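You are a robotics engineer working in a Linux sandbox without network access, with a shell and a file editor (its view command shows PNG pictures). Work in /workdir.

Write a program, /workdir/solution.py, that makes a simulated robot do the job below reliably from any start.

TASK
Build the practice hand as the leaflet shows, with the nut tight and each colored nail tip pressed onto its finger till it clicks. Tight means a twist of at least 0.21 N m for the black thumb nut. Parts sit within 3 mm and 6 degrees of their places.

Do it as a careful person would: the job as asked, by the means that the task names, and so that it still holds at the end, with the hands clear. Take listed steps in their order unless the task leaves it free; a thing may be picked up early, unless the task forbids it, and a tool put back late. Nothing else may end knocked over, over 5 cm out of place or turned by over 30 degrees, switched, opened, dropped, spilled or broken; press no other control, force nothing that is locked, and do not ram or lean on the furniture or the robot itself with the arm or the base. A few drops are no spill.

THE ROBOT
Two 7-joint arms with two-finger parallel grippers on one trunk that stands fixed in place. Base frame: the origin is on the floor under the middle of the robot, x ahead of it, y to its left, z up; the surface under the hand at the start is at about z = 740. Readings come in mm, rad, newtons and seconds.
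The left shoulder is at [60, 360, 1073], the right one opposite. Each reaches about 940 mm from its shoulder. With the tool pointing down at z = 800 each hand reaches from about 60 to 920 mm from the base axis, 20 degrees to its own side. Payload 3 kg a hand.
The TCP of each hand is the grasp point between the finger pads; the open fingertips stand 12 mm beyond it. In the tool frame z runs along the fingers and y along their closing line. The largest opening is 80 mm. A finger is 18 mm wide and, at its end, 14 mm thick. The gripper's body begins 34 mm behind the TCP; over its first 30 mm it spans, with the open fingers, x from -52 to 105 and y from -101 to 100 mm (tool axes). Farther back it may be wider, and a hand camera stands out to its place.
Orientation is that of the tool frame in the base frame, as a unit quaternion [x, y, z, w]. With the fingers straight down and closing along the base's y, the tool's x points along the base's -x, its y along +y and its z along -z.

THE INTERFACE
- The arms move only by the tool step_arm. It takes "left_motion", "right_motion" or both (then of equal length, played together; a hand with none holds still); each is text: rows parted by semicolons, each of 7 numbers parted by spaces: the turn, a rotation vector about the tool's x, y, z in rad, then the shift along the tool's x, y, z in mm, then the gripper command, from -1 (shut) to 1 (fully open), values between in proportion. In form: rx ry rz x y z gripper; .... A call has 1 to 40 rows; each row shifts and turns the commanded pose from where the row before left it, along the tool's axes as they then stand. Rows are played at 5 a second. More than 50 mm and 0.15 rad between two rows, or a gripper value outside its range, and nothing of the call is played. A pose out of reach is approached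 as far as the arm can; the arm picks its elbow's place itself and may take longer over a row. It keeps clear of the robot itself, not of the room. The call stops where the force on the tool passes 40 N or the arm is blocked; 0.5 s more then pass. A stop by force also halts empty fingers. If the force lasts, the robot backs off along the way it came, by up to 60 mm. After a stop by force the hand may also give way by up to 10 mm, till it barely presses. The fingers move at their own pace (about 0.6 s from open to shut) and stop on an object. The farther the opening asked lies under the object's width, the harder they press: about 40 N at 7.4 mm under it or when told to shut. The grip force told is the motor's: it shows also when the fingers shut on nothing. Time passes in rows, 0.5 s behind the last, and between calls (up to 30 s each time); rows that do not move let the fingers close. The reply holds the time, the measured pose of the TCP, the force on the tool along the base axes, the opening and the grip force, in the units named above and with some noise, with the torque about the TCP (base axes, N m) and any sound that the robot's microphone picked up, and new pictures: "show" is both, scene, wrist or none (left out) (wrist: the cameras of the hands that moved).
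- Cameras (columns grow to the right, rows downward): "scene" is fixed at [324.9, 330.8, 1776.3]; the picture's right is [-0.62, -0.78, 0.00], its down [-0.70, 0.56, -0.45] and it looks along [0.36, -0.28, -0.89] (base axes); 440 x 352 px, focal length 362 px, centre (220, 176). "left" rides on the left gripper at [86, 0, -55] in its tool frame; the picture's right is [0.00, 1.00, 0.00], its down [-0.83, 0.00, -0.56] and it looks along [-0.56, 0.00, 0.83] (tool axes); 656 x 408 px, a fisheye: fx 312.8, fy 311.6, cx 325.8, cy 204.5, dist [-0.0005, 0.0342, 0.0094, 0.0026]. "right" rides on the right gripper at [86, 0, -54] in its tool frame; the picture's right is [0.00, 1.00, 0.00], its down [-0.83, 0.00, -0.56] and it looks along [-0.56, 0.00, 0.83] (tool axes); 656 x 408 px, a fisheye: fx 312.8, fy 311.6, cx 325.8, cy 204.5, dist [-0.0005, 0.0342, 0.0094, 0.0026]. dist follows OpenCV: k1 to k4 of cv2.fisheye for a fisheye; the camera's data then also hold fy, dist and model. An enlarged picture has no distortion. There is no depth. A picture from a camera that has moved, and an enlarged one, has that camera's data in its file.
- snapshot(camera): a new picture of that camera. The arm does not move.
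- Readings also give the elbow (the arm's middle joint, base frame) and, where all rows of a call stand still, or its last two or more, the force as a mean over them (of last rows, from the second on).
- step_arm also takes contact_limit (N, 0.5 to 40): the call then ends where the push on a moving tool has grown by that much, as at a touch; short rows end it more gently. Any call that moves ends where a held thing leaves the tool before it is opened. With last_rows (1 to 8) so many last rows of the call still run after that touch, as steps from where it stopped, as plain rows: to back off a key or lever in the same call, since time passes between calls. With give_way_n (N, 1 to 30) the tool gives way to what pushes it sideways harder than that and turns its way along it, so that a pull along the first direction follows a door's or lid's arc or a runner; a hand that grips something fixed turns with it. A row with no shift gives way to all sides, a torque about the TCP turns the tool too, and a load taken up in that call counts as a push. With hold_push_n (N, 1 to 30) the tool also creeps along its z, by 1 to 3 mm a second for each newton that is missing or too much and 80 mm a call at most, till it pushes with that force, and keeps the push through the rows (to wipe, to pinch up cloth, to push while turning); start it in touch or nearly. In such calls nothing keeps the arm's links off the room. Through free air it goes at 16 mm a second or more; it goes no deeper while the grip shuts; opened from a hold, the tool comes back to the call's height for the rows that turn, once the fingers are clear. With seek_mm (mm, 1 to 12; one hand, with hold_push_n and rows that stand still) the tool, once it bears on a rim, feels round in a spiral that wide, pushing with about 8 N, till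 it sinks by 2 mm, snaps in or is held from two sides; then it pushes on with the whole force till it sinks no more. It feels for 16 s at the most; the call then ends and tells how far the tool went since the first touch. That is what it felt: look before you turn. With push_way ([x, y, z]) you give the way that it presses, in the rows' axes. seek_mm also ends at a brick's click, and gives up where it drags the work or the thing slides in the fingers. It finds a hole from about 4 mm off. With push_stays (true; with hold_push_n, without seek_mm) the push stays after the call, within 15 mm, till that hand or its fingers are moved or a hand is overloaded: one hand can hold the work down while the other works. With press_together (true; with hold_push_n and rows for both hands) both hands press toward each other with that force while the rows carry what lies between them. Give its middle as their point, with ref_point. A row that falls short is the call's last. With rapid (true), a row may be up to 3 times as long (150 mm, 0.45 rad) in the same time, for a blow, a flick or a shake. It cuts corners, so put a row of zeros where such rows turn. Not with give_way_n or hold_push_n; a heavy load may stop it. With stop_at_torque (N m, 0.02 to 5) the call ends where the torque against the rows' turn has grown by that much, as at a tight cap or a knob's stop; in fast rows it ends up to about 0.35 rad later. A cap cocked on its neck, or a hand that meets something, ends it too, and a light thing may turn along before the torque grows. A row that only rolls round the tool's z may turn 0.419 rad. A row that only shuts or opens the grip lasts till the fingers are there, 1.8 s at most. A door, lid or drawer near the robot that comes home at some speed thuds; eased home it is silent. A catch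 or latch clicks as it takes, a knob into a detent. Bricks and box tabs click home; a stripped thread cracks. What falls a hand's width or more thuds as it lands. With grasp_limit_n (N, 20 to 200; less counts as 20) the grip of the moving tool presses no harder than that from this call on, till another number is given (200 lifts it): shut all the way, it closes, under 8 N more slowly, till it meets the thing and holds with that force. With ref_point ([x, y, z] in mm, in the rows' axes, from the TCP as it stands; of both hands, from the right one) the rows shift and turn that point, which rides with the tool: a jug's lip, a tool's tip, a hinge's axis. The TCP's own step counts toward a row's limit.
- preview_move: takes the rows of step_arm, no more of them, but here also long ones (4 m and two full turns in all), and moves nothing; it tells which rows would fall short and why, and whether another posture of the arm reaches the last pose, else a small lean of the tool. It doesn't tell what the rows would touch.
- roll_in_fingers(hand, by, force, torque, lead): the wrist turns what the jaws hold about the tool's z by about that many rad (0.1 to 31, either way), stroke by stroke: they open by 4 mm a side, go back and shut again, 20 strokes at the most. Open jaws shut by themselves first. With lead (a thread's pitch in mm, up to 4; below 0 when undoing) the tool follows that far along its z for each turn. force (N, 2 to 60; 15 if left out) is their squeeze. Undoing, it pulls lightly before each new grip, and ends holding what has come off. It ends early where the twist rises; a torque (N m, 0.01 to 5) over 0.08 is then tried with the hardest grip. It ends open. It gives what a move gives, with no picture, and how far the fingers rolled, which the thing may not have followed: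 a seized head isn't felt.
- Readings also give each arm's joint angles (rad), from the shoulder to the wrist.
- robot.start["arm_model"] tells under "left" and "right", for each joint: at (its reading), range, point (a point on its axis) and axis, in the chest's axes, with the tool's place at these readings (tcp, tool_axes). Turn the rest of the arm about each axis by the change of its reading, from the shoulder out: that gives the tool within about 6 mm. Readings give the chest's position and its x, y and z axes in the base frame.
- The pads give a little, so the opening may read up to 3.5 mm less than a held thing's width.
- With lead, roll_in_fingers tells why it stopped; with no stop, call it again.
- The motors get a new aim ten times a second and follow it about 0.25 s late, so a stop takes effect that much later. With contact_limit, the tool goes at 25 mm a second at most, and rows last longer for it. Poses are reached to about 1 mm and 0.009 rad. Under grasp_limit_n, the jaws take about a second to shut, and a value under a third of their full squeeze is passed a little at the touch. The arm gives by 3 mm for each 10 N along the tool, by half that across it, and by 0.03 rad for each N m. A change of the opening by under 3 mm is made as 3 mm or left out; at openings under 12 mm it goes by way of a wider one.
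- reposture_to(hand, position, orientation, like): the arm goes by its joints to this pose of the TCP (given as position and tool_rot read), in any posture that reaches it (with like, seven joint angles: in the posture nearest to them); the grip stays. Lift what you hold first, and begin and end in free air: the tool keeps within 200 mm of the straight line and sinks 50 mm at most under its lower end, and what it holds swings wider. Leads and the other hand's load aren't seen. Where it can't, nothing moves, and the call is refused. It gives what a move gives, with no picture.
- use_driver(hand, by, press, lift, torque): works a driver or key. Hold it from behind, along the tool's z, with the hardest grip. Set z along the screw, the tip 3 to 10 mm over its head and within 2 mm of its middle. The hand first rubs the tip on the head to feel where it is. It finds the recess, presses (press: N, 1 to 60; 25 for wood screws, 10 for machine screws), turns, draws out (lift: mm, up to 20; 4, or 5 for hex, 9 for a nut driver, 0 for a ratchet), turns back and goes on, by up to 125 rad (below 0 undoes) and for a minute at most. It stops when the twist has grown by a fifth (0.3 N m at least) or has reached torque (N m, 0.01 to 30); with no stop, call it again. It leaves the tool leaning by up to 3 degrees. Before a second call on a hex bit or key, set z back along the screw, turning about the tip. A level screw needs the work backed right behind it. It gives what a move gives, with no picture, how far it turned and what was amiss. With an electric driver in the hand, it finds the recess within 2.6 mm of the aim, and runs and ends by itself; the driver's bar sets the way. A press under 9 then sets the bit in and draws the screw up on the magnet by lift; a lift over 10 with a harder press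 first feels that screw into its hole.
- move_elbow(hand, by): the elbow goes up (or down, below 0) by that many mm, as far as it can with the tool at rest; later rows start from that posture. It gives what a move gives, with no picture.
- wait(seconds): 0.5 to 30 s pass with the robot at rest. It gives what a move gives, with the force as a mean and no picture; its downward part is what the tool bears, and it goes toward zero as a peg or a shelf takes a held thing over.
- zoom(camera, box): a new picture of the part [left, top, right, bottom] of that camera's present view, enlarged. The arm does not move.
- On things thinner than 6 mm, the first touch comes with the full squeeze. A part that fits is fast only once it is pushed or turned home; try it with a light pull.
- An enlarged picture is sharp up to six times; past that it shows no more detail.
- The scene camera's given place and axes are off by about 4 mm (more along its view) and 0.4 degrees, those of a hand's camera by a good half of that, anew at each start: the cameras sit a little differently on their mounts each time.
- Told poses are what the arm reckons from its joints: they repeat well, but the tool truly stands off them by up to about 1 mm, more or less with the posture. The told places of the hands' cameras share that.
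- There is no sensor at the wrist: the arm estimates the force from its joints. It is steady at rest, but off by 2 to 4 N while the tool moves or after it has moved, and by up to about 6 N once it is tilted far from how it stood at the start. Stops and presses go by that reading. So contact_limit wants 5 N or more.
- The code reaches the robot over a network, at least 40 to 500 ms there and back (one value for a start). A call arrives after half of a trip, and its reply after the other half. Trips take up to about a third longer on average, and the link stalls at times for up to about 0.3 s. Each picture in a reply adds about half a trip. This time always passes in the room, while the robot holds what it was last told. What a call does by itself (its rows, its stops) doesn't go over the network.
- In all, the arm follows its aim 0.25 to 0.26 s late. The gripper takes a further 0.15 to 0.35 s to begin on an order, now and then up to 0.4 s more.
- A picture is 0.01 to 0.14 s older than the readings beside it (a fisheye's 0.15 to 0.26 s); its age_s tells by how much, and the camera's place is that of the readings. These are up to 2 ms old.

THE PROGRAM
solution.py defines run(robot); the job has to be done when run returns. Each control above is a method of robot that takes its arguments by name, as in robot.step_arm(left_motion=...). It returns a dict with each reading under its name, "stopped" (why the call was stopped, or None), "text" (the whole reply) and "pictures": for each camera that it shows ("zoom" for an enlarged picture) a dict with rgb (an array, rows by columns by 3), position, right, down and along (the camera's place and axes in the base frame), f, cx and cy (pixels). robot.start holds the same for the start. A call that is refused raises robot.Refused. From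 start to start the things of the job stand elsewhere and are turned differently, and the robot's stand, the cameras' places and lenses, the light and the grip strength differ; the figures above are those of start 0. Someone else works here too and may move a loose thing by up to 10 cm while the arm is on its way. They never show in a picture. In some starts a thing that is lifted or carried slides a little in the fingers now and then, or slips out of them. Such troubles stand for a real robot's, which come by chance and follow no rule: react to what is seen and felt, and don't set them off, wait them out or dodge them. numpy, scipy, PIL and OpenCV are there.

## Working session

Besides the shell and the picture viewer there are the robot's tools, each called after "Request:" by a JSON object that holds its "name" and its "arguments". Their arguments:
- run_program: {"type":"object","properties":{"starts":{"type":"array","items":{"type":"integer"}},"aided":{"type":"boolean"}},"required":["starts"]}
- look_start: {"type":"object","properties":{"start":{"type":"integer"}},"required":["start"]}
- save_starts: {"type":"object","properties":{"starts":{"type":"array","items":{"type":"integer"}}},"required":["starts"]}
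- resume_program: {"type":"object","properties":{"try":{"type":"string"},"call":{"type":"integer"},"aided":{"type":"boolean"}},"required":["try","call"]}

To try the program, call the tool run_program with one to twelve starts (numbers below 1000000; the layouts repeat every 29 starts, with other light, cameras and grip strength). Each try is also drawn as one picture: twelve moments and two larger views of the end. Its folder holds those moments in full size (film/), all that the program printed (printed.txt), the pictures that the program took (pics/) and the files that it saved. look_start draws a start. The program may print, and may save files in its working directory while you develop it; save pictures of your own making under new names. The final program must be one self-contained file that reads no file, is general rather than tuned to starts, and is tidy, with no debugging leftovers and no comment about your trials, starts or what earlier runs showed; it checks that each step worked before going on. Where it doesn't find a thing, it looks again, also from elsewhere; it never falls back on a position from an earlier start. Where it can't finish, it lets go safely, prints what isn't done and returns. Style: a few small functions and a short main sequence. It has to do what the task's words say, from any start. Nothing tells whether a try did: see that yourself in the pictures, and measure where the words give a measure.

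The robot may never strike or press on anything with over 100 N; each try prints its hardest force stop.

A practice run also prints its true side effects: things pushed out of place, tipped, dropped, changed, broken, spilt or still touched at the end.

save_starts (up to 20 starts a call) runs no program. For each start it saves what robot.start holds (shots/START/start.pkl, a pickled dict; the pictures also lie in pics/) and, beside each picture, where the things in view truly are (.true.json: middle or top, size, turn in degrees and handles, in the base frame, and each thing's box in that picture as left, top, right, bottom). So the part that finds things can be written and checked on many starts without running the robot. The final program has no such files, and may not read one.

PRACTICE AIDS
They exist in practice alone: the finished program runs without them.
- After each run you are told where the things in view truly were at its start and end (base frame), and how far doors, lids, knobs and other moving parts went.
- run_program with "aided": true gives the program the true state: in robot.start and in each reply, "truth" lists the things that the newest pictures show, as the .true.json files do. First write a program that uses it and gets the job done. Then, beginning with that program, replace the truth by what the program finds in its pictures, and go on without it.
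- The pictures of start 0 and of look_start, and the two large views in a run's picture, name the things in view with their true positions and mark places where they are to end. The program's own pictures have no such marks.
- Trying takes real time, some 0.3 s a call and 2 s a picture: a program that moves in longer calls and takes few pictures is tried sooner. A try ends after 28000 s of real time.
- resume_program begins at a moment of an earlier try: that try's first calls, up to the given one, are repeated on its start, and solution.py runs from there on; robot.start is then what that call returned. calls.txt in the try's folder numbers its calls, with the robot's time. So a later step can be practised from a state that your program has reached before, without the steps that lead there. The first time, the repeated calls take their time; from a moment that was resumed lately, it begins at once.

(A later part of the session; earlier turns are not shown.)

Request:
{"name": "run_program", "arguments": {"starts": [49,50,51,52,53,54,55,56,57,89,90,91]}}

```text
start 49: the program ran to its end; ended at 1246 s after 463 calls; force stops 0; side effects: none; picture: runs/047_start49/film.png
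truly, at the start (base frame, mm): practice hand palm middle [706.0, 263.0, 749.0], turned -123.0 degrees; practice hand cover middle [853.0, 480.0, 746.0], turned -124.0 degrees; practice thumb middle [805.0, -164.0, 749.0], turned 120.0 degrees; practice index finger middle [634.0, -423.0, 749.0], turned -66.0 degrees; practice middle finger middle [890.0, -392.0, 749.0], turned -176.0 degrees; practice ring finger middle [630.0, -315.0, 749.0], turned -107.0 degrees; practice little finger middle [716.0, -228.0, 749.0], turned -85.0 degrees; black thumb nut middle [605.0, 493.0, 748.0], turned 53.0 degrees; teal nail tip middle [849.0, 233.0, 762.0], turned -82.0 degrees; red nail tip middle [829.0, 366.0, 762.0], turned -82.0 degrees; pink nail tip middle [842.0, 277.0, 762.0], turned -82.0 degrees; purple nail tip middle [855.0, 188.0, 762.0], turned -82.0 degrees; orange nail tip middle [836.0, 322.0, 762.0], turned -82.0 degrees; nail tip holder middle [844.0, 277.0, 751.0], turned -82.0 degrees
truly, at the end (base frame, mm): practice hand palm middle [745.0, 10.0, 771.0], turned -90.0 degrees; practice hand cover middle [745.0, 9.0, 786.0], turned -90.0 degrees; practice thumb middle [723.0, 67.0, 775.0], turned -148.0 degrees; practice index finger middle [673.0, 53.0, 775.0], turned -112.0 degrees; practice middle finger middle [666.0, 23.0, 775.0], turned -95.0 degrees; practice ring finger middle [669.0, -5.0, 775.0], turned -79.0 degrees; practice little finger middle [680.0, -33.0, 775.0], turned -62.0 degrees; black thumb nut middle [741.0, 10.0, 801.0], turned 3.0 degrees; teal nail tip middle [706.0, 99.0, 782.0], turned -147.0 degrees; red nail tip middle [632.0, 67.0, 782.0], turned -112.0 degrees; pink nail tip middle [619.0, 28.0, 782.0], turned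 -95.0 degrees; purple nail tip middle [626.0, -13.0, 782.0], turned -79.0 degrees; orange nail tip middle [645.0, -47.0, 782.0], turned -63.0 degrees
palm: it has been moved; looking for it again
middle: it slipped out of the jaws; looking for it again
middle: it slipped out of the jaws; looking for it again
purple: it slipped out of the jaws; looking for it again
The hand is built.

start 50: the program ran to its end; ended at 1192 s after 455 calls; force stops 0; side effects: none; picture: runs/047_start50/film.png
truly, at the start (base frame, mm): practice hand palm middle [543.0, 195.0, 749.0], turned 115.0 degrees; practice hand cover middle [598.0, 325.0, 746.0], turned 4.0 degrees; practice thumb middle [775.0, -412.0, 749.0], turned -127.0 degrees; practice index finger middle [475.0, -56.0, 749.0], turned -7.0 degrees; practice middle finger middle [654.0, -234.0, 749.0], turned 153.0 degrees; practice ring finger middle [767.0, -103.0, 749.0], turned 81.0 degrees; practice little finger middle [501.0, -232.0, 749.0], turned -63.0 degrees; black thumb nut middle [818.0, 274.0, 748.0], turned -138.0 degrees; teal nail tip middle [748.0, 224.0, 762.0], turned -87.0 degrees; red nail tip middle [741.0, 359.0, 762.0], turned -87.0 degrees; pink nail tip middle [745.0, 269.0, 762.0], turned -87.0 degrees; purple nail tip middle [750.0, 179.0, 762.0], turned -87.0 degrees; orange nail tip middle [743.0, 314.0, 762.0], turned -87.0 degrees; leaflet middle [934.0, 17.0, 873.0], turned -89.0 degrees
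truly, at the end (base frame, mm): practice hand palm middle [695.0, 10.0, 771.0], turned -90.0 degrees; practice hand cover middle [694.0, 9.0, 786.0], turned -90.0 degrees; practice thumb middle [673.0, 67.0, 775.0], turned -148.0 degrees; practice index finger middle [623.0, 53.0, 775.0], turned -112.0 degrees; practice middle finger middle [616.0, 24.0, 775.0], turned -96.0 degrees; practice ring finger middle [619.0, -6.0, 775.0], turned -80.0 degrees; practice little finger middle [630.0, -33.0, 775.0], turned -63.0 degrees; black thumb nut middle [691.0, 10.0, 801.0], turned 173.0 degrees; teal nail tip middle [657.0, 99.0, 782.0], turned -147.0 degrees; red nail tip middle [582.0, 67.0, 782.0], turned -113.0 degrees; pink nail tip middle [569.0, 29.0, 782.0], turned -97.0 degrees; purple nail tip middle [575.0, -13.0, 782.0], turned -80.0 degrees; orange nail tip middle [595.0, -47.0, 782.0], turned -64.0 degrees
red: it slipped out of the jaws; looking for it again
purple: it does not go in; looking for it again
purple: it slipped out of the jaws; looking for it again
The hand is built.

start 51: the program ran to its end; ended at 969 s after 374 calls; force stops 0; side effects: none; picture: runs/047_start51/film.png
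truly, at the start (base frame, mm): practice hand palm middle [614.0, 251.0, 749.0], turned -160.0 degrees; practice hand cover middle [571.0, 391.0, 746.0], turned 75.0 degrees; practice thumb middle [844.0, -177.0, 749.0], turned -3.0 degrees; practice index finger middle [614.0, -288.0, 749.0], turned 148.0 degrees; practice middle finger middle [756.0, -125.0, 749.0], turned -135.0 degrees; practice ring finger middle [623.0, -82.0, 749.0], turned 46.0 degrees; practice little finger middle [623.0, -174.0, 749.0], turned 101.0 degrees; black thumb nut middle [695.0, 447.0, 748.0], turned 82.0 degrees; teal nail tip middle [783.0, 284.0, 762.0], turned -94.0 degrees; red nail tip middle [792.0, 419.0, 762.0], turned -94.0 degrees; pink nail tip middle [786.0, 329.0, 762.0], turned -94.0 degrees; purple nail tip middle [780.0, 239.0, 762.0], turned -94.0 degrees; orange nail tip middle [789.0, 374.0, 762.0], turned -94.0 degrees; leaflet middle [955.0, 96.0, 873.0], turned -86.0 degrees; nail tip holder middle [788.0, 329.0, 751.0], turned -94.0 degrees
truly, at the end (base frame, mm): practice hand palm middle [695.0, 61.0, 771.0], turned -90.0 degrees; practice hand cover middle [695.0, 59.0, 786.0], turned -90.0 degrees; practice thumb middle [673.0, 118.0, 775.0], turned -148.0 degrees; practice index finger middle [623.0, 104.0, 775.0], turned -112.0 degrees; practice middle finger middle [616.0, 74.0, 775.0], turned -95.0 degrees; practice ring finger middle [620.0, 45.0, 775.0], turned -79.0 degrees; practice little finger middle [630.0, 18.0, 775.0], turned -62.0 degrees; black thumb nut middle [691.0, 60.0, 801.0], turned 33.0 degrees; teal nail tip middle [656.0, 150.0, 782.0], turned -147.0 degrees; red nail tip middle [582.0, 118.0, 782.0], turned -111.0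 degrees; pink nail tip middle [569.0, 79.0, 782.0], turned -96.0 degrees; purple nail tip middle [576.0, 37.0, 782.0], turned -80.0 degrees; orange nail tip middle [595.0, 3.0, 782.0], turned -63.0 degrees
little: it has been moved; looking for it again
The hand is built.

start 52: the program ran to its end; ended at 1336 s after 532 calls; force stops 0; side effects: none; picture: runs/047_start52/film.png
truly, at the start (base frame, mm): practice hand palm middle [493.0, 243.0, 749.0], turned -97.0 degrees; practice hand cover middle [549.0, 440.0, 746.0], turned 141.0 degrees; practice thumb middle [484.0, -140.0, 749.0], turned 162.0 degrees; practice index finger middle [643.0, -225.0, 749.0], turned 47.0 degrees; practice middle finger middle [662.0, -114.0, 749.0], turned -161.0 degrees; practice ring finger middle [534.0, -28.0, 749.0], turned -74.0 degrees; practice little finger middle [656.0, -383.0, 749.0], turned 177.0 degrees; black thumb nut middle [765.0, 564.0, 748.0], turned -70.0 degrees; teal nail tip middle [688.0, 397.0, 762.0], turned -90.0 degrees; red nail tip middle [688.0, 532.0, 762.0], turned -90.0 degrees; pink nail tip middle [688.0, 442.0, 762.0], turned -90.0 degrees; purple nail tip middle [688.0, 352.0, 762.0], turned -90.0 degrees; orange nail tip middle [688.0, 487.0, 762.0], turned -90.0 degrees; nail tip holder middle [690.0, 442.0, 751.0], turned -90.0 degrees
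truly, at the end (base frame, mm): practice hand palm middle [695.0, 109.0, 771.0], turned -90.0 degrees; practice hand cover middle [694.0, 109.0, 786.0], turned -90.0 degrees; practice thumb middle [673.0, 166.0, 775.0], turned -149.0 degrees; practice index finger middle [623.0, 153.0, 775.0], turned -113.0 degrees; practice middle finger middle [616.0, 123.0, 775.0], turned -96.0 degrees; practice ring finger middle [619.0, 93.0, 775.0], turned -80.0 degrees; practice little finger middle [629.0, 67.0, 775.0], turned -63.0 degrees; black thumb nut middle [691.0, 110.0, 801.0], turned -110.0 degrees; teal nail tip middle [656.0, 199.0, 782.0], turned -147.0 degrees; red nail tip middle [582.0, 167.0, 782.0], turned -113.0 degrees; pink nail tip middle [569.0, 128.0, 782.0], turned -97.0 degrees; purple nail tip middle [576.0, 86.0, 782.0], turned -80.0 degrees; orange nail tip middle [595.0, 53.0, 782.0], turned -65.0 degrees; nail tip holder middle [690.0, 441.0, 751.0], turned -90.0 degrees
cover: it slipped out of the jaws; looking for it again
orange: it slipped out of the jaws; looking for it again
pink: it does not go in; looking for it again
pink: it does not go in; looking for it again
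pink: it slipped out of the jaws; looking for it again
pink: it does not go in; looking for it again
The hand is built.

start 53: the program ran to its end; ended at 1004 s after 387 calls; force stops 0; side effects: none; picture: runs/047_start53/film.png
truly, at the start (base frame, mm): practice hand palm middle [566.0, 250.0, 749.0], turned 86.0 degrees; practice hand cover middle [528.0, 420.0, 746.0], turned 170.0 degrees; practice thumb middle [826.0, -17.0, 749.0], turned -50.0 degrees; practice index finger middle [620.0, -304.0, 749.0], turned -153.0 degrees; practice middle finger middle [728.0, -232.0, 749.0], turned -156.0 degrees; practice ring finger middle [494.0, -104.0, 749.0], turned -126.0 degrees; practice little finger middle [659.0, -80.0, 749.0], turned 103.0 degrees; black thumb nut middle [630.0, 495.0, 748.0], turned -43.0 degrees; teal nail tip middle [786.0, 326.0, 762.0], turned -79.0 degrees; red nail tip middle [760.0, 458.0, 762.0], turned -79.0 degrees; pink nail tip middle [778.0, 370.0, 762.0], turned -79.0 degrees; purple nail tip middle [795.0, 281.0, 762.0], turned -79.0 degrees; orange nail tip middle [769.0, 414.0, 762.0], turned -79.0 degrees
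truly, at the end (base frame, mm): practice hand palm middle [695.0, 60.0, 771.0], turned -90.0 degrees; practice hand cover middle [695.0, 59.0, 786.0], turned -90.0 degrees; practice thumb middle [673.0, 117.0, 775.0], turned -148.0 degrees; practice index finger middle [623.0, 103.0, 775.0], turned -112.0 degrees; practice middle finger middle [615.0, 73.0, 775.0], turned -96.0 degrees; practice ring finger middle [619.0, 44.0, 775.0], turned -80.0 degrees; practice little finger middle [630.0, 17.0, 775.0], turned -63.0 degrees; black thumb nut middle [691.0, 60.0, 801.0], turned -82.0 degrees; teal nail tip middle [656.0, 149.0, 782.0], turned -147.0 degrees; red nail tip middle [582.0, 117.0, 782.0], turned -112.0 degrees; pink nail tip middle [569.0, 79.0, 782.0], turned -96.0 degrees; purple nail tip middle [575.0, 37.0, 782.0], turned -81.0 degrees; orange nail tip middle [595.0, 3.0, 782.0], turned -65.0 degrees
The hand is built.

start 54: the program ran to its end; ended at 1214 s after 432 calls; force stops 0; side effects: none; picture: runs/047_start54/film.png
truly, at the start (base frame, mm): practice hand palm middle [637.0, 135.0, 749.0], turned 75.0 degrees; practice hand cover middle [442.0, 235.0, 746.0], turned 35.0 degrees; practice thumb middle [439.0, -275.0, 749.0], turned 161.0 degrees; practice index finger middle [599.0, -439.0, 749.0], turned 117.0 degrees; practice middle finger middle [720.0, -315.0, 749.0], turned 46.0 degrees; practice ring finger middle [618.0, -219.0, 749.0], turned -43.0 degrees; practice little finger middle [613.0, -351.0, 749.0], turned 36.0 degrees; black thumb nut middle [798.0, 462.0, 748.0], turned 34.0 degrees; teal nail tip middle [760.0, 211.0, 762.0], turned -102.0 degrees; red nail tip middle [789.0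, 343.0, 762.0], turned -102.0 degrees; pink nail tip middle [770.0, 255.0, 762.0], turned -102.0 degrees; purple nail tip middle [750.0, 167.0, 762.0], turned -102.0 degrees; orange nail tip middle [779.0, 299.0, 762.0], turned -102.0 degrees
truly, at the end (base frame, mm): practice hand palm middle [695.0, -39.0, 771.0], turned -90.0 degrees; practice hand cover middle [695.0, -40.0, 786.0], turned -90.0 degrees; practice thumb middle [673.0, 17.0, 775.0], turned -147.0 degrees; practice index finger middle [623.0, 3.0, 775.0], turned -112.0 degrees; practice middle finger middle [616.0, -26.0, 775.0], turned -96.0 degrees; practice ring finger middle [620.0, -55.0, 775.0], turned -80.0 degrees; practice little finger middle [630.0, -82.0, 775.0], turned -63.0 degrees; black thumb nut middle [691.0, -40.0, 801.0], turned -18.0 degrees; teal nail tip middle [656.0, 49.0, 782.0], turned -147.0 degrees; red nail tip middle [582.0, 18.0, 782.0], turned -113.0 degrees; pink nail tip middle [570.0, -22.0, 782.0], turned -96.0 degrees; purple nail tip middle [576.0, -62.0, 782.0], turned -81.0 degrees; orange nail tip middle [596.0, -96.0, 782.0], turned -63.0 degrees
thumb: it has been moved; looking for it again
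little: it slipped out of the jaws; looking for it again
middle: it slipped out of the jaws; looking for it again
pink: it slipped out of the jaws; looking for it again
The hand is built.

start 55: the program ran to its end; ended at 1034 s after 368 calls; force stops 0; side effects: none; picture: runs/047_start55/film.png
truly, at the start (base frame, mm): practice hand palm middle [595.0, 220.0, 749.0], turned -90.0 degrees; practice hand cover middle [502.0, 379.0, 746.0], turned 21.0 degrees; practice thumb middle [591.0, -467.0, 749.0], turned 79.0 degrees; practice index finger middle [528.0, -325.0, 749.0], turned -69.0 degrees; practice middle finger middle [726.0, -146.0, 749.0], turned 20.0 degrees; practice ring finger middle [525.0, -163.0, 749.0], turned -116.0 degrees; practice little finger middle [781.0, -265.0, 749.0], turned 114.0 degrees; black thumb nut middle [416.0, 177.0, 748.0], turned -46.0 degrees; teal nail tip middle [708.0, 228.0, 762.0], turned -84.0 degrees; red nail tip middle [693.0, 362.0, 762.0], turned -84.0 degrees; pink nail tip middle [703.0, 273.0, 762.0], turned -84.0 degrees; purple nail tip middle [713.0, 183.0, 762.0], turned -84.0 degrees; orange nail tip middle [698.0, 317.0, 762.0], turned -84.0 degrees; nail tip holder middle [705.0, 273.0, 751.0], turned -84.0 degrees
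truly, at the end (base frame, mm): practice hand palm middle [645.0, 10.0, 771.0], turned -91.0 degrees; practice hand cover middle [645.0, 9.0, 786.0], turned -90.0 degrees; practice thumb middle [623.0, 67.0, 775.0], turned -147.0 degrees; practice index finger middle [573.0, 53.0, 775.0], turned -111.0 degrees; practice middle finger middle [566.0, 24.0, 775.0], turned -96.0 degrees; practice ring finger middle [569.0, -5.0, 775.0], turned -80.0 degrees; practice little finger middle [580.0, -33.0, 775.0], turned -62.0 degrees; black thumb nut middle [641.0, 10.0, 801.0], turned -94.0 degrees; teal nail tip middle [606.0, 99.0, 782.0], turned -147.0 degrees; red nail tip middle [532.0, 67.0, 782.0], turned -111.0 degrees; pink nail tip middle [520.0, 29.0, 782.0], turned -97.0 degrees; purple nail tip middle [526.0, -12.0, 782.0], turned -81.0 degrees; orange nail tip middle [545.0, -48.0, 782.0], turned -63.0 degrees; nail tip holder middle [705.0, 272.0, 751.0], turned -84.0 degrees
The hand is built.

start 56: the program ran to its end; ended at 1319 s after 530 calls; force stops 0; side effects: none; picture: runs/047_start56/film.png
truly, at the start (base frame, mm): practice hand palm middle [598.0, 160.0, 749.0], turned -120.0 degrees; practice hand cover middle [603.0, 337.0, 746.0], turned -130.0 degrees; practice thumb middle [754.0, -471.0, 749.0], turned 143.0 degrees; practice index finger middle [483.0, -422.0, 749.0], turned -179.0 degrees; practice middle finger middle [773.0, -170.0, 749.0], turned 99.0 degrees; practice ring finger middle [821.0, -70.0, 749.0], turned -5.0 degrees; practice little finger middle [633.0, -329.0, 749.0], turned -16.0 degrees; black thumb nut middle [754.0, 425.0, 748.0], turned -160.0 degrees; teal nail tip middle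 [759.0, 171.0, 762.0], turned -114.0 degrees; red nail tip middle [813.0, 295.0, 762.0], turned -114.0 degrees; pink nail tip middle [777.0, 212.0, 762.0], turned -114.0 degrees; purple nail tip middle [741.0, 130.0, 762.0], turned -114.0 degrees; orange nail tip middle [795.0, 253.0, 762.0], turned -114.0 degrees; nail tip holder middle [778.0, 212.0, 751.0], turned -114.0 degrees
truly, at the end (base frame, mm): practice hand palm middle [695.0, -40.0, 771.0], turned -90.0 degrees; practice hand cover middle [695.0, -41.0, 786.0], turned -90.0 degrees; practice thumb middle [673.0, 17.0, 775.0], turned -148.0 degrees; practice index finger middle [623.0, 3.0, 775.0], turned -111.0 degrees; practice middle finger middle [616.0, -26.0, 775.0], turned -95.0 degrees; practice ring finger middle [620.0, -56.0, 775.0], turned -79.0 degrees; practice little finger middle [630.0, -83.0, 775.0], turned -62.0 degrees; black thumb nut middle [691.0, -40.0, 801.0], turned 143.0 degrees; teal nail tip middle [656.0, 49.0, 782.0], turned -148.0 degrees; red nail tip middle [582.0, 17.0, 782.0], turned -111.0 degrees; pink nail tip middle [569.0, -22.0, 782.0], turned -95.0 degrees; purple nail tip middle [576.0, -63.0, 782.0], turned -80.0 degrees; orange nail tip middle [596.0, -97.0, 782.0], turned -63.0 degrees
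little: it slipped out of the jaws; looking for it again
little: it slipped out of the jaws; looking for it again
orange: it slipped out of the jaws; looking for it again
pink: it slipped out of the jaws; looking for it again
The hand is built.

start 57: the program ran to its end; ended at 903 s after 352 calls; force stops 0; side effects: none; picture: runs/047_start57/film.png
truly, at the start (base frame, mm): practice hand palm middle [551.0, 222.0, 749.0], turned 40.0 degrees; practice hand cover middle [557.0, 404.0, 746.0], turned 120.0 degrees; practice thumb middle [711.0, -470.0, 749.0], turned -155.0 degrees; practice index finger middle [695.0, -339.0, 749.0], turned -130.0 degrees; practice middle finger middle [685.0, -236.0, 749.0], turned 105.0 degrees; practice ring finger middle [571.0, -174.0, 749.0], turned -85.0 degrees; practice little finger middle [467.0, -115.0, 749.0], turned -56.0 degrees; black thumb nut middle [685.0, 177.0, 748.0], turned 113.0 degrees; teal nail tip middle [776.0, 188.0, 762.0], turned -96.0 degrees; red nail tip middle [791.0, 323.0, 762.0], turned -96.0 degrees; pink nail tip middle [781.0, 233.0, 762.0], turned -96.0 degrees; purple nail tip middle [771.0, 144.0, 762.0], turned -96.0 degrees; orange nail tip middle [786.0, 278.0, 762.0], turned -96.0 degrees; nail tip holder middle [782.0, 233.0, 751.0], turned -96.0 degrees
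truly, at the end (base frame, mm): practice hand palm middle [695.0, -40.0, 771.0], turned -91.0 degrees; practice hand cover middle [694.0, -40.0, 786.0], turned -92.0 degrees; practice thumb middle [674.0, 17.0, 775.0], turned -148.0 degrees; practice index finger middle [623.0, 4.0, 775.0], turned -111.0 degrees; practice middle finger middle [616.0, -26.0, 775.0], turned -95.0 degrees; practice ring finger middle [619.0, -55.0, 775.0], turned -79.0 degrees; practice little finger middle [629.0, -82.0, 775.0], turned -62.0 degrees; black thumb nut middle [691.0, -40.0, 801.0], turned 66.0 degrees; teal nail tip middle [657.0, 50.0, 782.0], turned -148.0 degrees; red nail tip middle [582.0, 17.0, 782.0], turned -111.0 degrees; pink nail tip middle [569.0, -22.0, 782.0], turned -96.0 degrees; purple nail tip middle [576.0, -63.0, 782.0], turned -80.0 degrees; orange nail tip middle [595.0, -97.0, 782.0], turned -64.0 degrees
The hand is built.

start 89: the program ran to its end; ended at 1261 s after 517 calls; force stops 0; side effects: whand nail middle on the floor; picture: runs/047_start89/film.png
truly, at the start (base frame, mm): practice hand palm middle [631.0, 260.0, 749.0], turned 112.0 degrees; practice hand cover middle [628.0, 445.0, 746.0], turned 23.0 degrees; practice thumb middle [687.0, -191.0, 749.0], turned -88.0 degrees; practice index finger middle [654.0, -418.0, 749.0], turned -76.0 degrees; practice middle finger middle [839.0, -288.0, 749.0], turned -42.0 degrees; practice ring finger middle [660.0, -118.0, 749.0], turned -56.0 degrees; practice little finger middle [645.0, -296.0, 749.0], turned 139.0 degrees; black thumb nut middle [840.0, 479.0, 748.0], turned 25.0 degrees; teal nail tip middle [793.0, 234.0, 762.0], turned -92.0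 degrees; red nail tip middle [797.0, 369.0, 762.0], turned -92.0 degrees; pink nail tip middle [794.0, 279.0, 762.0], turned -92.0 degrees; purple nail tip middle [792.0, 189.0, 762.0], turned -92.0 degrees; orange nail tip middle [796.0, 324.0, 762.0], turned -92.0 degrees; nail tip holder middle [796.0, 279.0, 751.0], turned -92.0 degrees
truly, at the end (base frame, mm): practice hand palm middle [745.0, 10.0, 771.0], turned -90.0 degrees; practice hand cover middle [745.0, 9.0, 786.0], turned -90.0 degrees; practice thumb middle [723.0, 66.0, 775.0], turned -147.0 degrees; practice index finger middle [673.0, 53.0, 775.0], turned -111.0 degrees; practice middle finger middle [666.0, 23.0, 775.0], turned -95.0 degrees; practice ring finger middle [670.0, -6.0, 775.0], turned -80.0 degrees; practice little finger middle [680.0, -33.0, 775.0], turned -63.0 degrees; black thumb nut middle [741.0, 10.0, 801.0], turned -31.0 degrees; teal nail tip middle [706.0, 98.0, 782.0], turned -147.0 degrees; red nail tip middle [632.0, 66.0, 782.0], turned -112.0 degrees; purple nail tip middle [626.0, -13.0, 782.0], turned -81.0 degrees; orange nail tip middle [645.0, -48.0, 782.0], turned -64.0 degrees
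index: it slipped out of the jaws; looking for it again
purple: it slipped out of the jaws; looking for it again
pink: it slipped out of the jaws; looking for it again
pink: it slipped out of the jaws; looking for it again
pink: it slipped out of the jaws; looking for it again
Not done: pink - it is nowhere to be seen

start 90: the program ran to its end; ended at 928 s after 360 calls; force stops 0; side effects: none; picture: runs/047_start90/film.png
truly, at the start (base frame, mm): practice hand palm middle [434.0, 287.0, 749.0], turned -8.0 degrees; practice hand cover middle [417.0, 431.0, 746.0], turned 174.0 degrees; practice thumb middle [561.0, -388.0, 749.0], turned 10.0 degrees; practice index finger middle [714.0, -257.0, 749.0], turned 101.0 degrees; practice middle finger middle [469.0, -241.0, 749.0], turned 21.0 degrees; practice ring finger middle [681.0, -133.0, 749.0], turned -8.0 degrees; practice little finger middle [572.0, -232.0, 749.0], turned -7.0 degrees; black thumb nut middle [849.0, 385.0, 748.0], turned 91.0 degrees; teal nail tip middle [675.0, 337.0, 762.0], turned -84.0 degrees; red nail tip middle [662.0, 471.0, 762.0], turned -84.0 degrees; pink nail tip middle [671.0, 381.0, 762.0], turned -84.0 degrees; purple nail tip middle [680.0, 292.0, 762.0], turned -84.0 degrees; orange nail tip middle [667.0, 426.0, 762.0], turned -84.0 degrees; nail tip holder middle [673.0, 382.0, 751.0], turned -84.0 degrees
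truly, at the end (base frame, mm): practice hand palm middle [645.0, 60.0, 771.0], turned -90.0 degrees; practice hand cover middle [644.0, 60.0, 786.0], turned -90.0 degrees; practice thumb middle [623.0, 116.0, 775.0], turned -149.0 degrees; practice index finger middle [572.0, 103.0, 775.0], turned -112.0 degrees; practice middle finger middle [566.0, 73.0, 775.0], turned -96.0 degrees; practice ring finger middle [569.0, 43.0, 775.0], turned -80.0 degrees; practice little finger middle [580.0, 16.0, 775.0], turned -63.0 degrees; black thumb nut middle [641.0, 60.0, 801.0], turned 49.0 degrees; teal nail tip middle [607.0, 149.0, 782.0], turned -149.0 degrees; red nail tip middle [531.0, 117.0, 782.0], turned -113.0 degrees; pink nail tip middle [519.0, 78.0, 782.0], turned -97.0 degrees; purple nail tip middle [526.0, 37.0, 782.0], turned -81.0 degrees; orange nail tip middle [545.0, 2.0, 782.0], turned -64.0 degrees; nail tip holder middle [673.0, 381.0, 751.0], turned -84.0 degrees
The hand is built.

start 91: the program ran to its end; ended at 1050 s after 435 calls; force stops 0; side effects: none; picture: runs/047_start91/film.png
truly, at the start (base frame, mm): practice hand palm middle [627.0, 140.0, 749.0], turned -122.0 degrees; practice hand cover middle [609.0, 302.0, 746.0], turned -154.0 degrees; practice thumb middle [636.0, -228.0, 749.0], turned 166.0 degrees; practice index finger middle [807.0, -131.0, 749.0], turned 35.0 degrees; practice middle finger middle [552.0, -275.0, 749.0], turned 12.0 degrees; practice ring finger middle [794.0, -407.0, 749.0], turned 170.0 degrees; practice little finger middle [515.0, -404.0, 749.0], turned -109.0 degrees; black thumb nut middle [686.0, 440.0, 748.0], turned 108.0 degrees; teal nail tip middle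 [804.0, 180.0, 762.0], turned -101.0 degrees; red nail tip middle [830.0, 313.0, 762.0], turned -101.0 degrees; pink nail tip middle [813.0, 224.0, 762.0], turned -101.0 degrees; purple nail tip middle [796.0, 136.0, 762.0], turned -101.0 degrees; orange nail tip middle [822.0, 268.0, 762.0], turned -101.0 degrees
truly, at the end (base frame, mm): practice hand palm middle [694.0, -41.0, 771.0], turned -90.0 degrees; practice hand cover middle [694.0, -40.0, 786.0], turned -90.0 degrees; practice thumb middle [673.0, 17.0, 775.0], turned -149.0 degrees; practice index finger middle [623.0, 2.0, 775.0], turned -113.0 degrees; practice middle finger middle [616.0, -27.0, 775.0], turned -96.0 degrees; practice ring finger middle [619.0, -57.0, 775.0], turned -80.0 degrees; practice little finger middle [629.0, -84.0, 775.0], turned -63.0 degrees; black thumb nut middle [691.0, -40.0, 801.0], turned 59.0 degrees; teal nail tip middle [657.0, 49.0, 782.0], turned -148.0 degrees; red nail tip middle [582.0, 17.0, 782.0], turned -113.0 degrees; pink nail tip middle [569.0, -22.0, 782.0], turned -96.0 degrees; purple nail tip middle [575.0, -64.0, 782.0], turned -80.0 degrees; orange nail tip middle [594.0, -98.0, 782.0], turned -64.0 degrees
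index: it slipped out of the jaws; looking for it again
cover: it slipped out of the jaws; looking for it again
cover: it slipped out of the jaws; looking for it again
pink: it slipped out of the jaws; looking for it again
The hand is built.
```

```bash
cd /workdir; cmp solution.py old/final047.py && echo same; wc -l solution.py; grep -n "open(\|truth\|imwrite\|pickle" solution.py | head; cat runs/047_start89/printed.txt | tail -20
```

```text
same
1555 solution.py
index: it slipped out of the jaws; looking for it again
purple: it slipped out of the jaws; looking for it again
pink: it slipped out of the jaws; looking for it again
pink: it slipped out of the jaws; looking for it again
pink: it slipped out of the jaws; looking for it again
Not done: pink - it is nowhere to be seen
```

View /workdir/runs/047_start89/film.png

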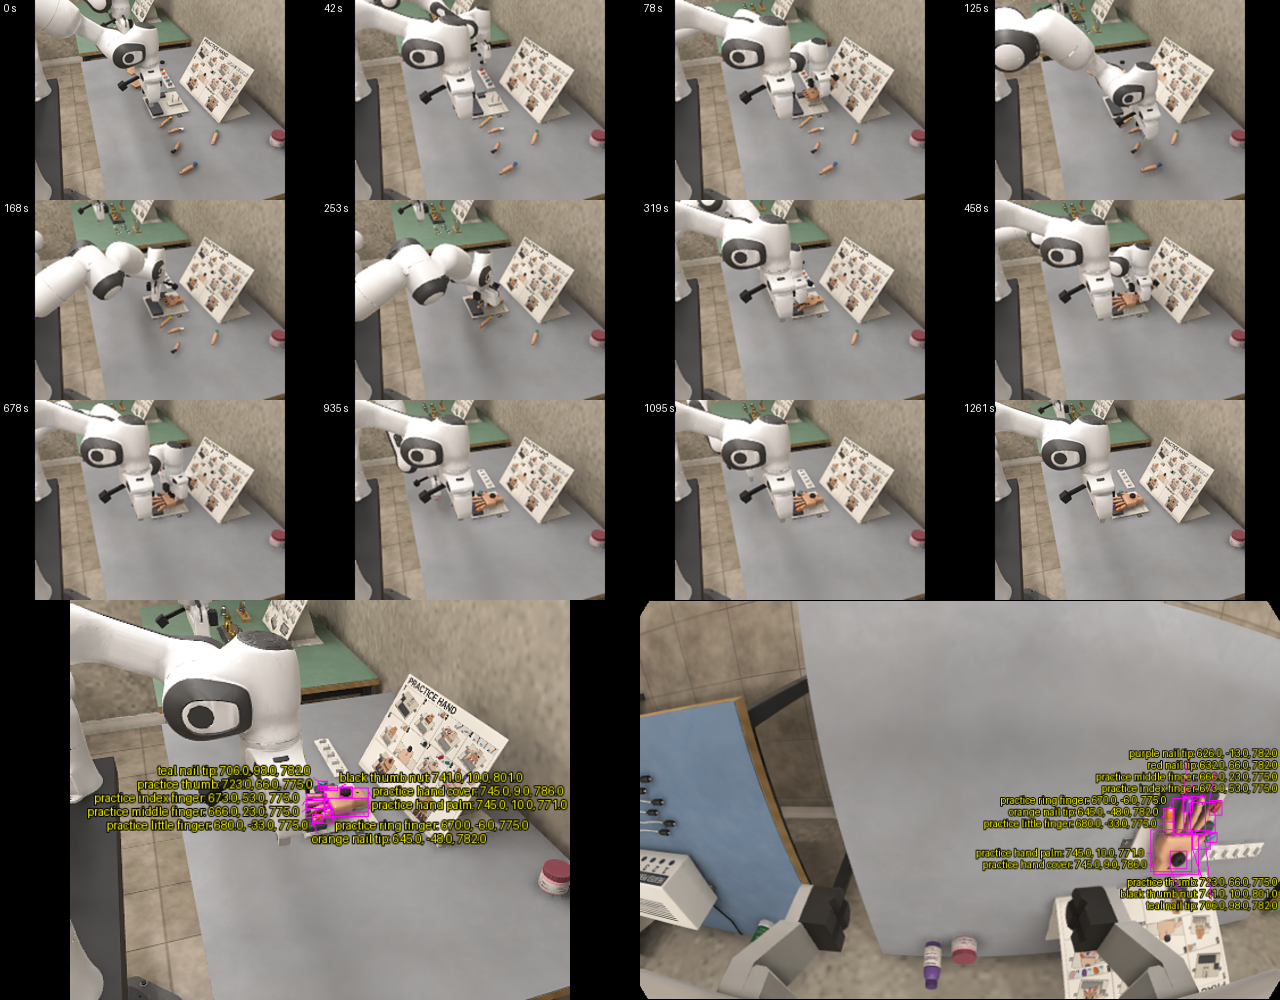

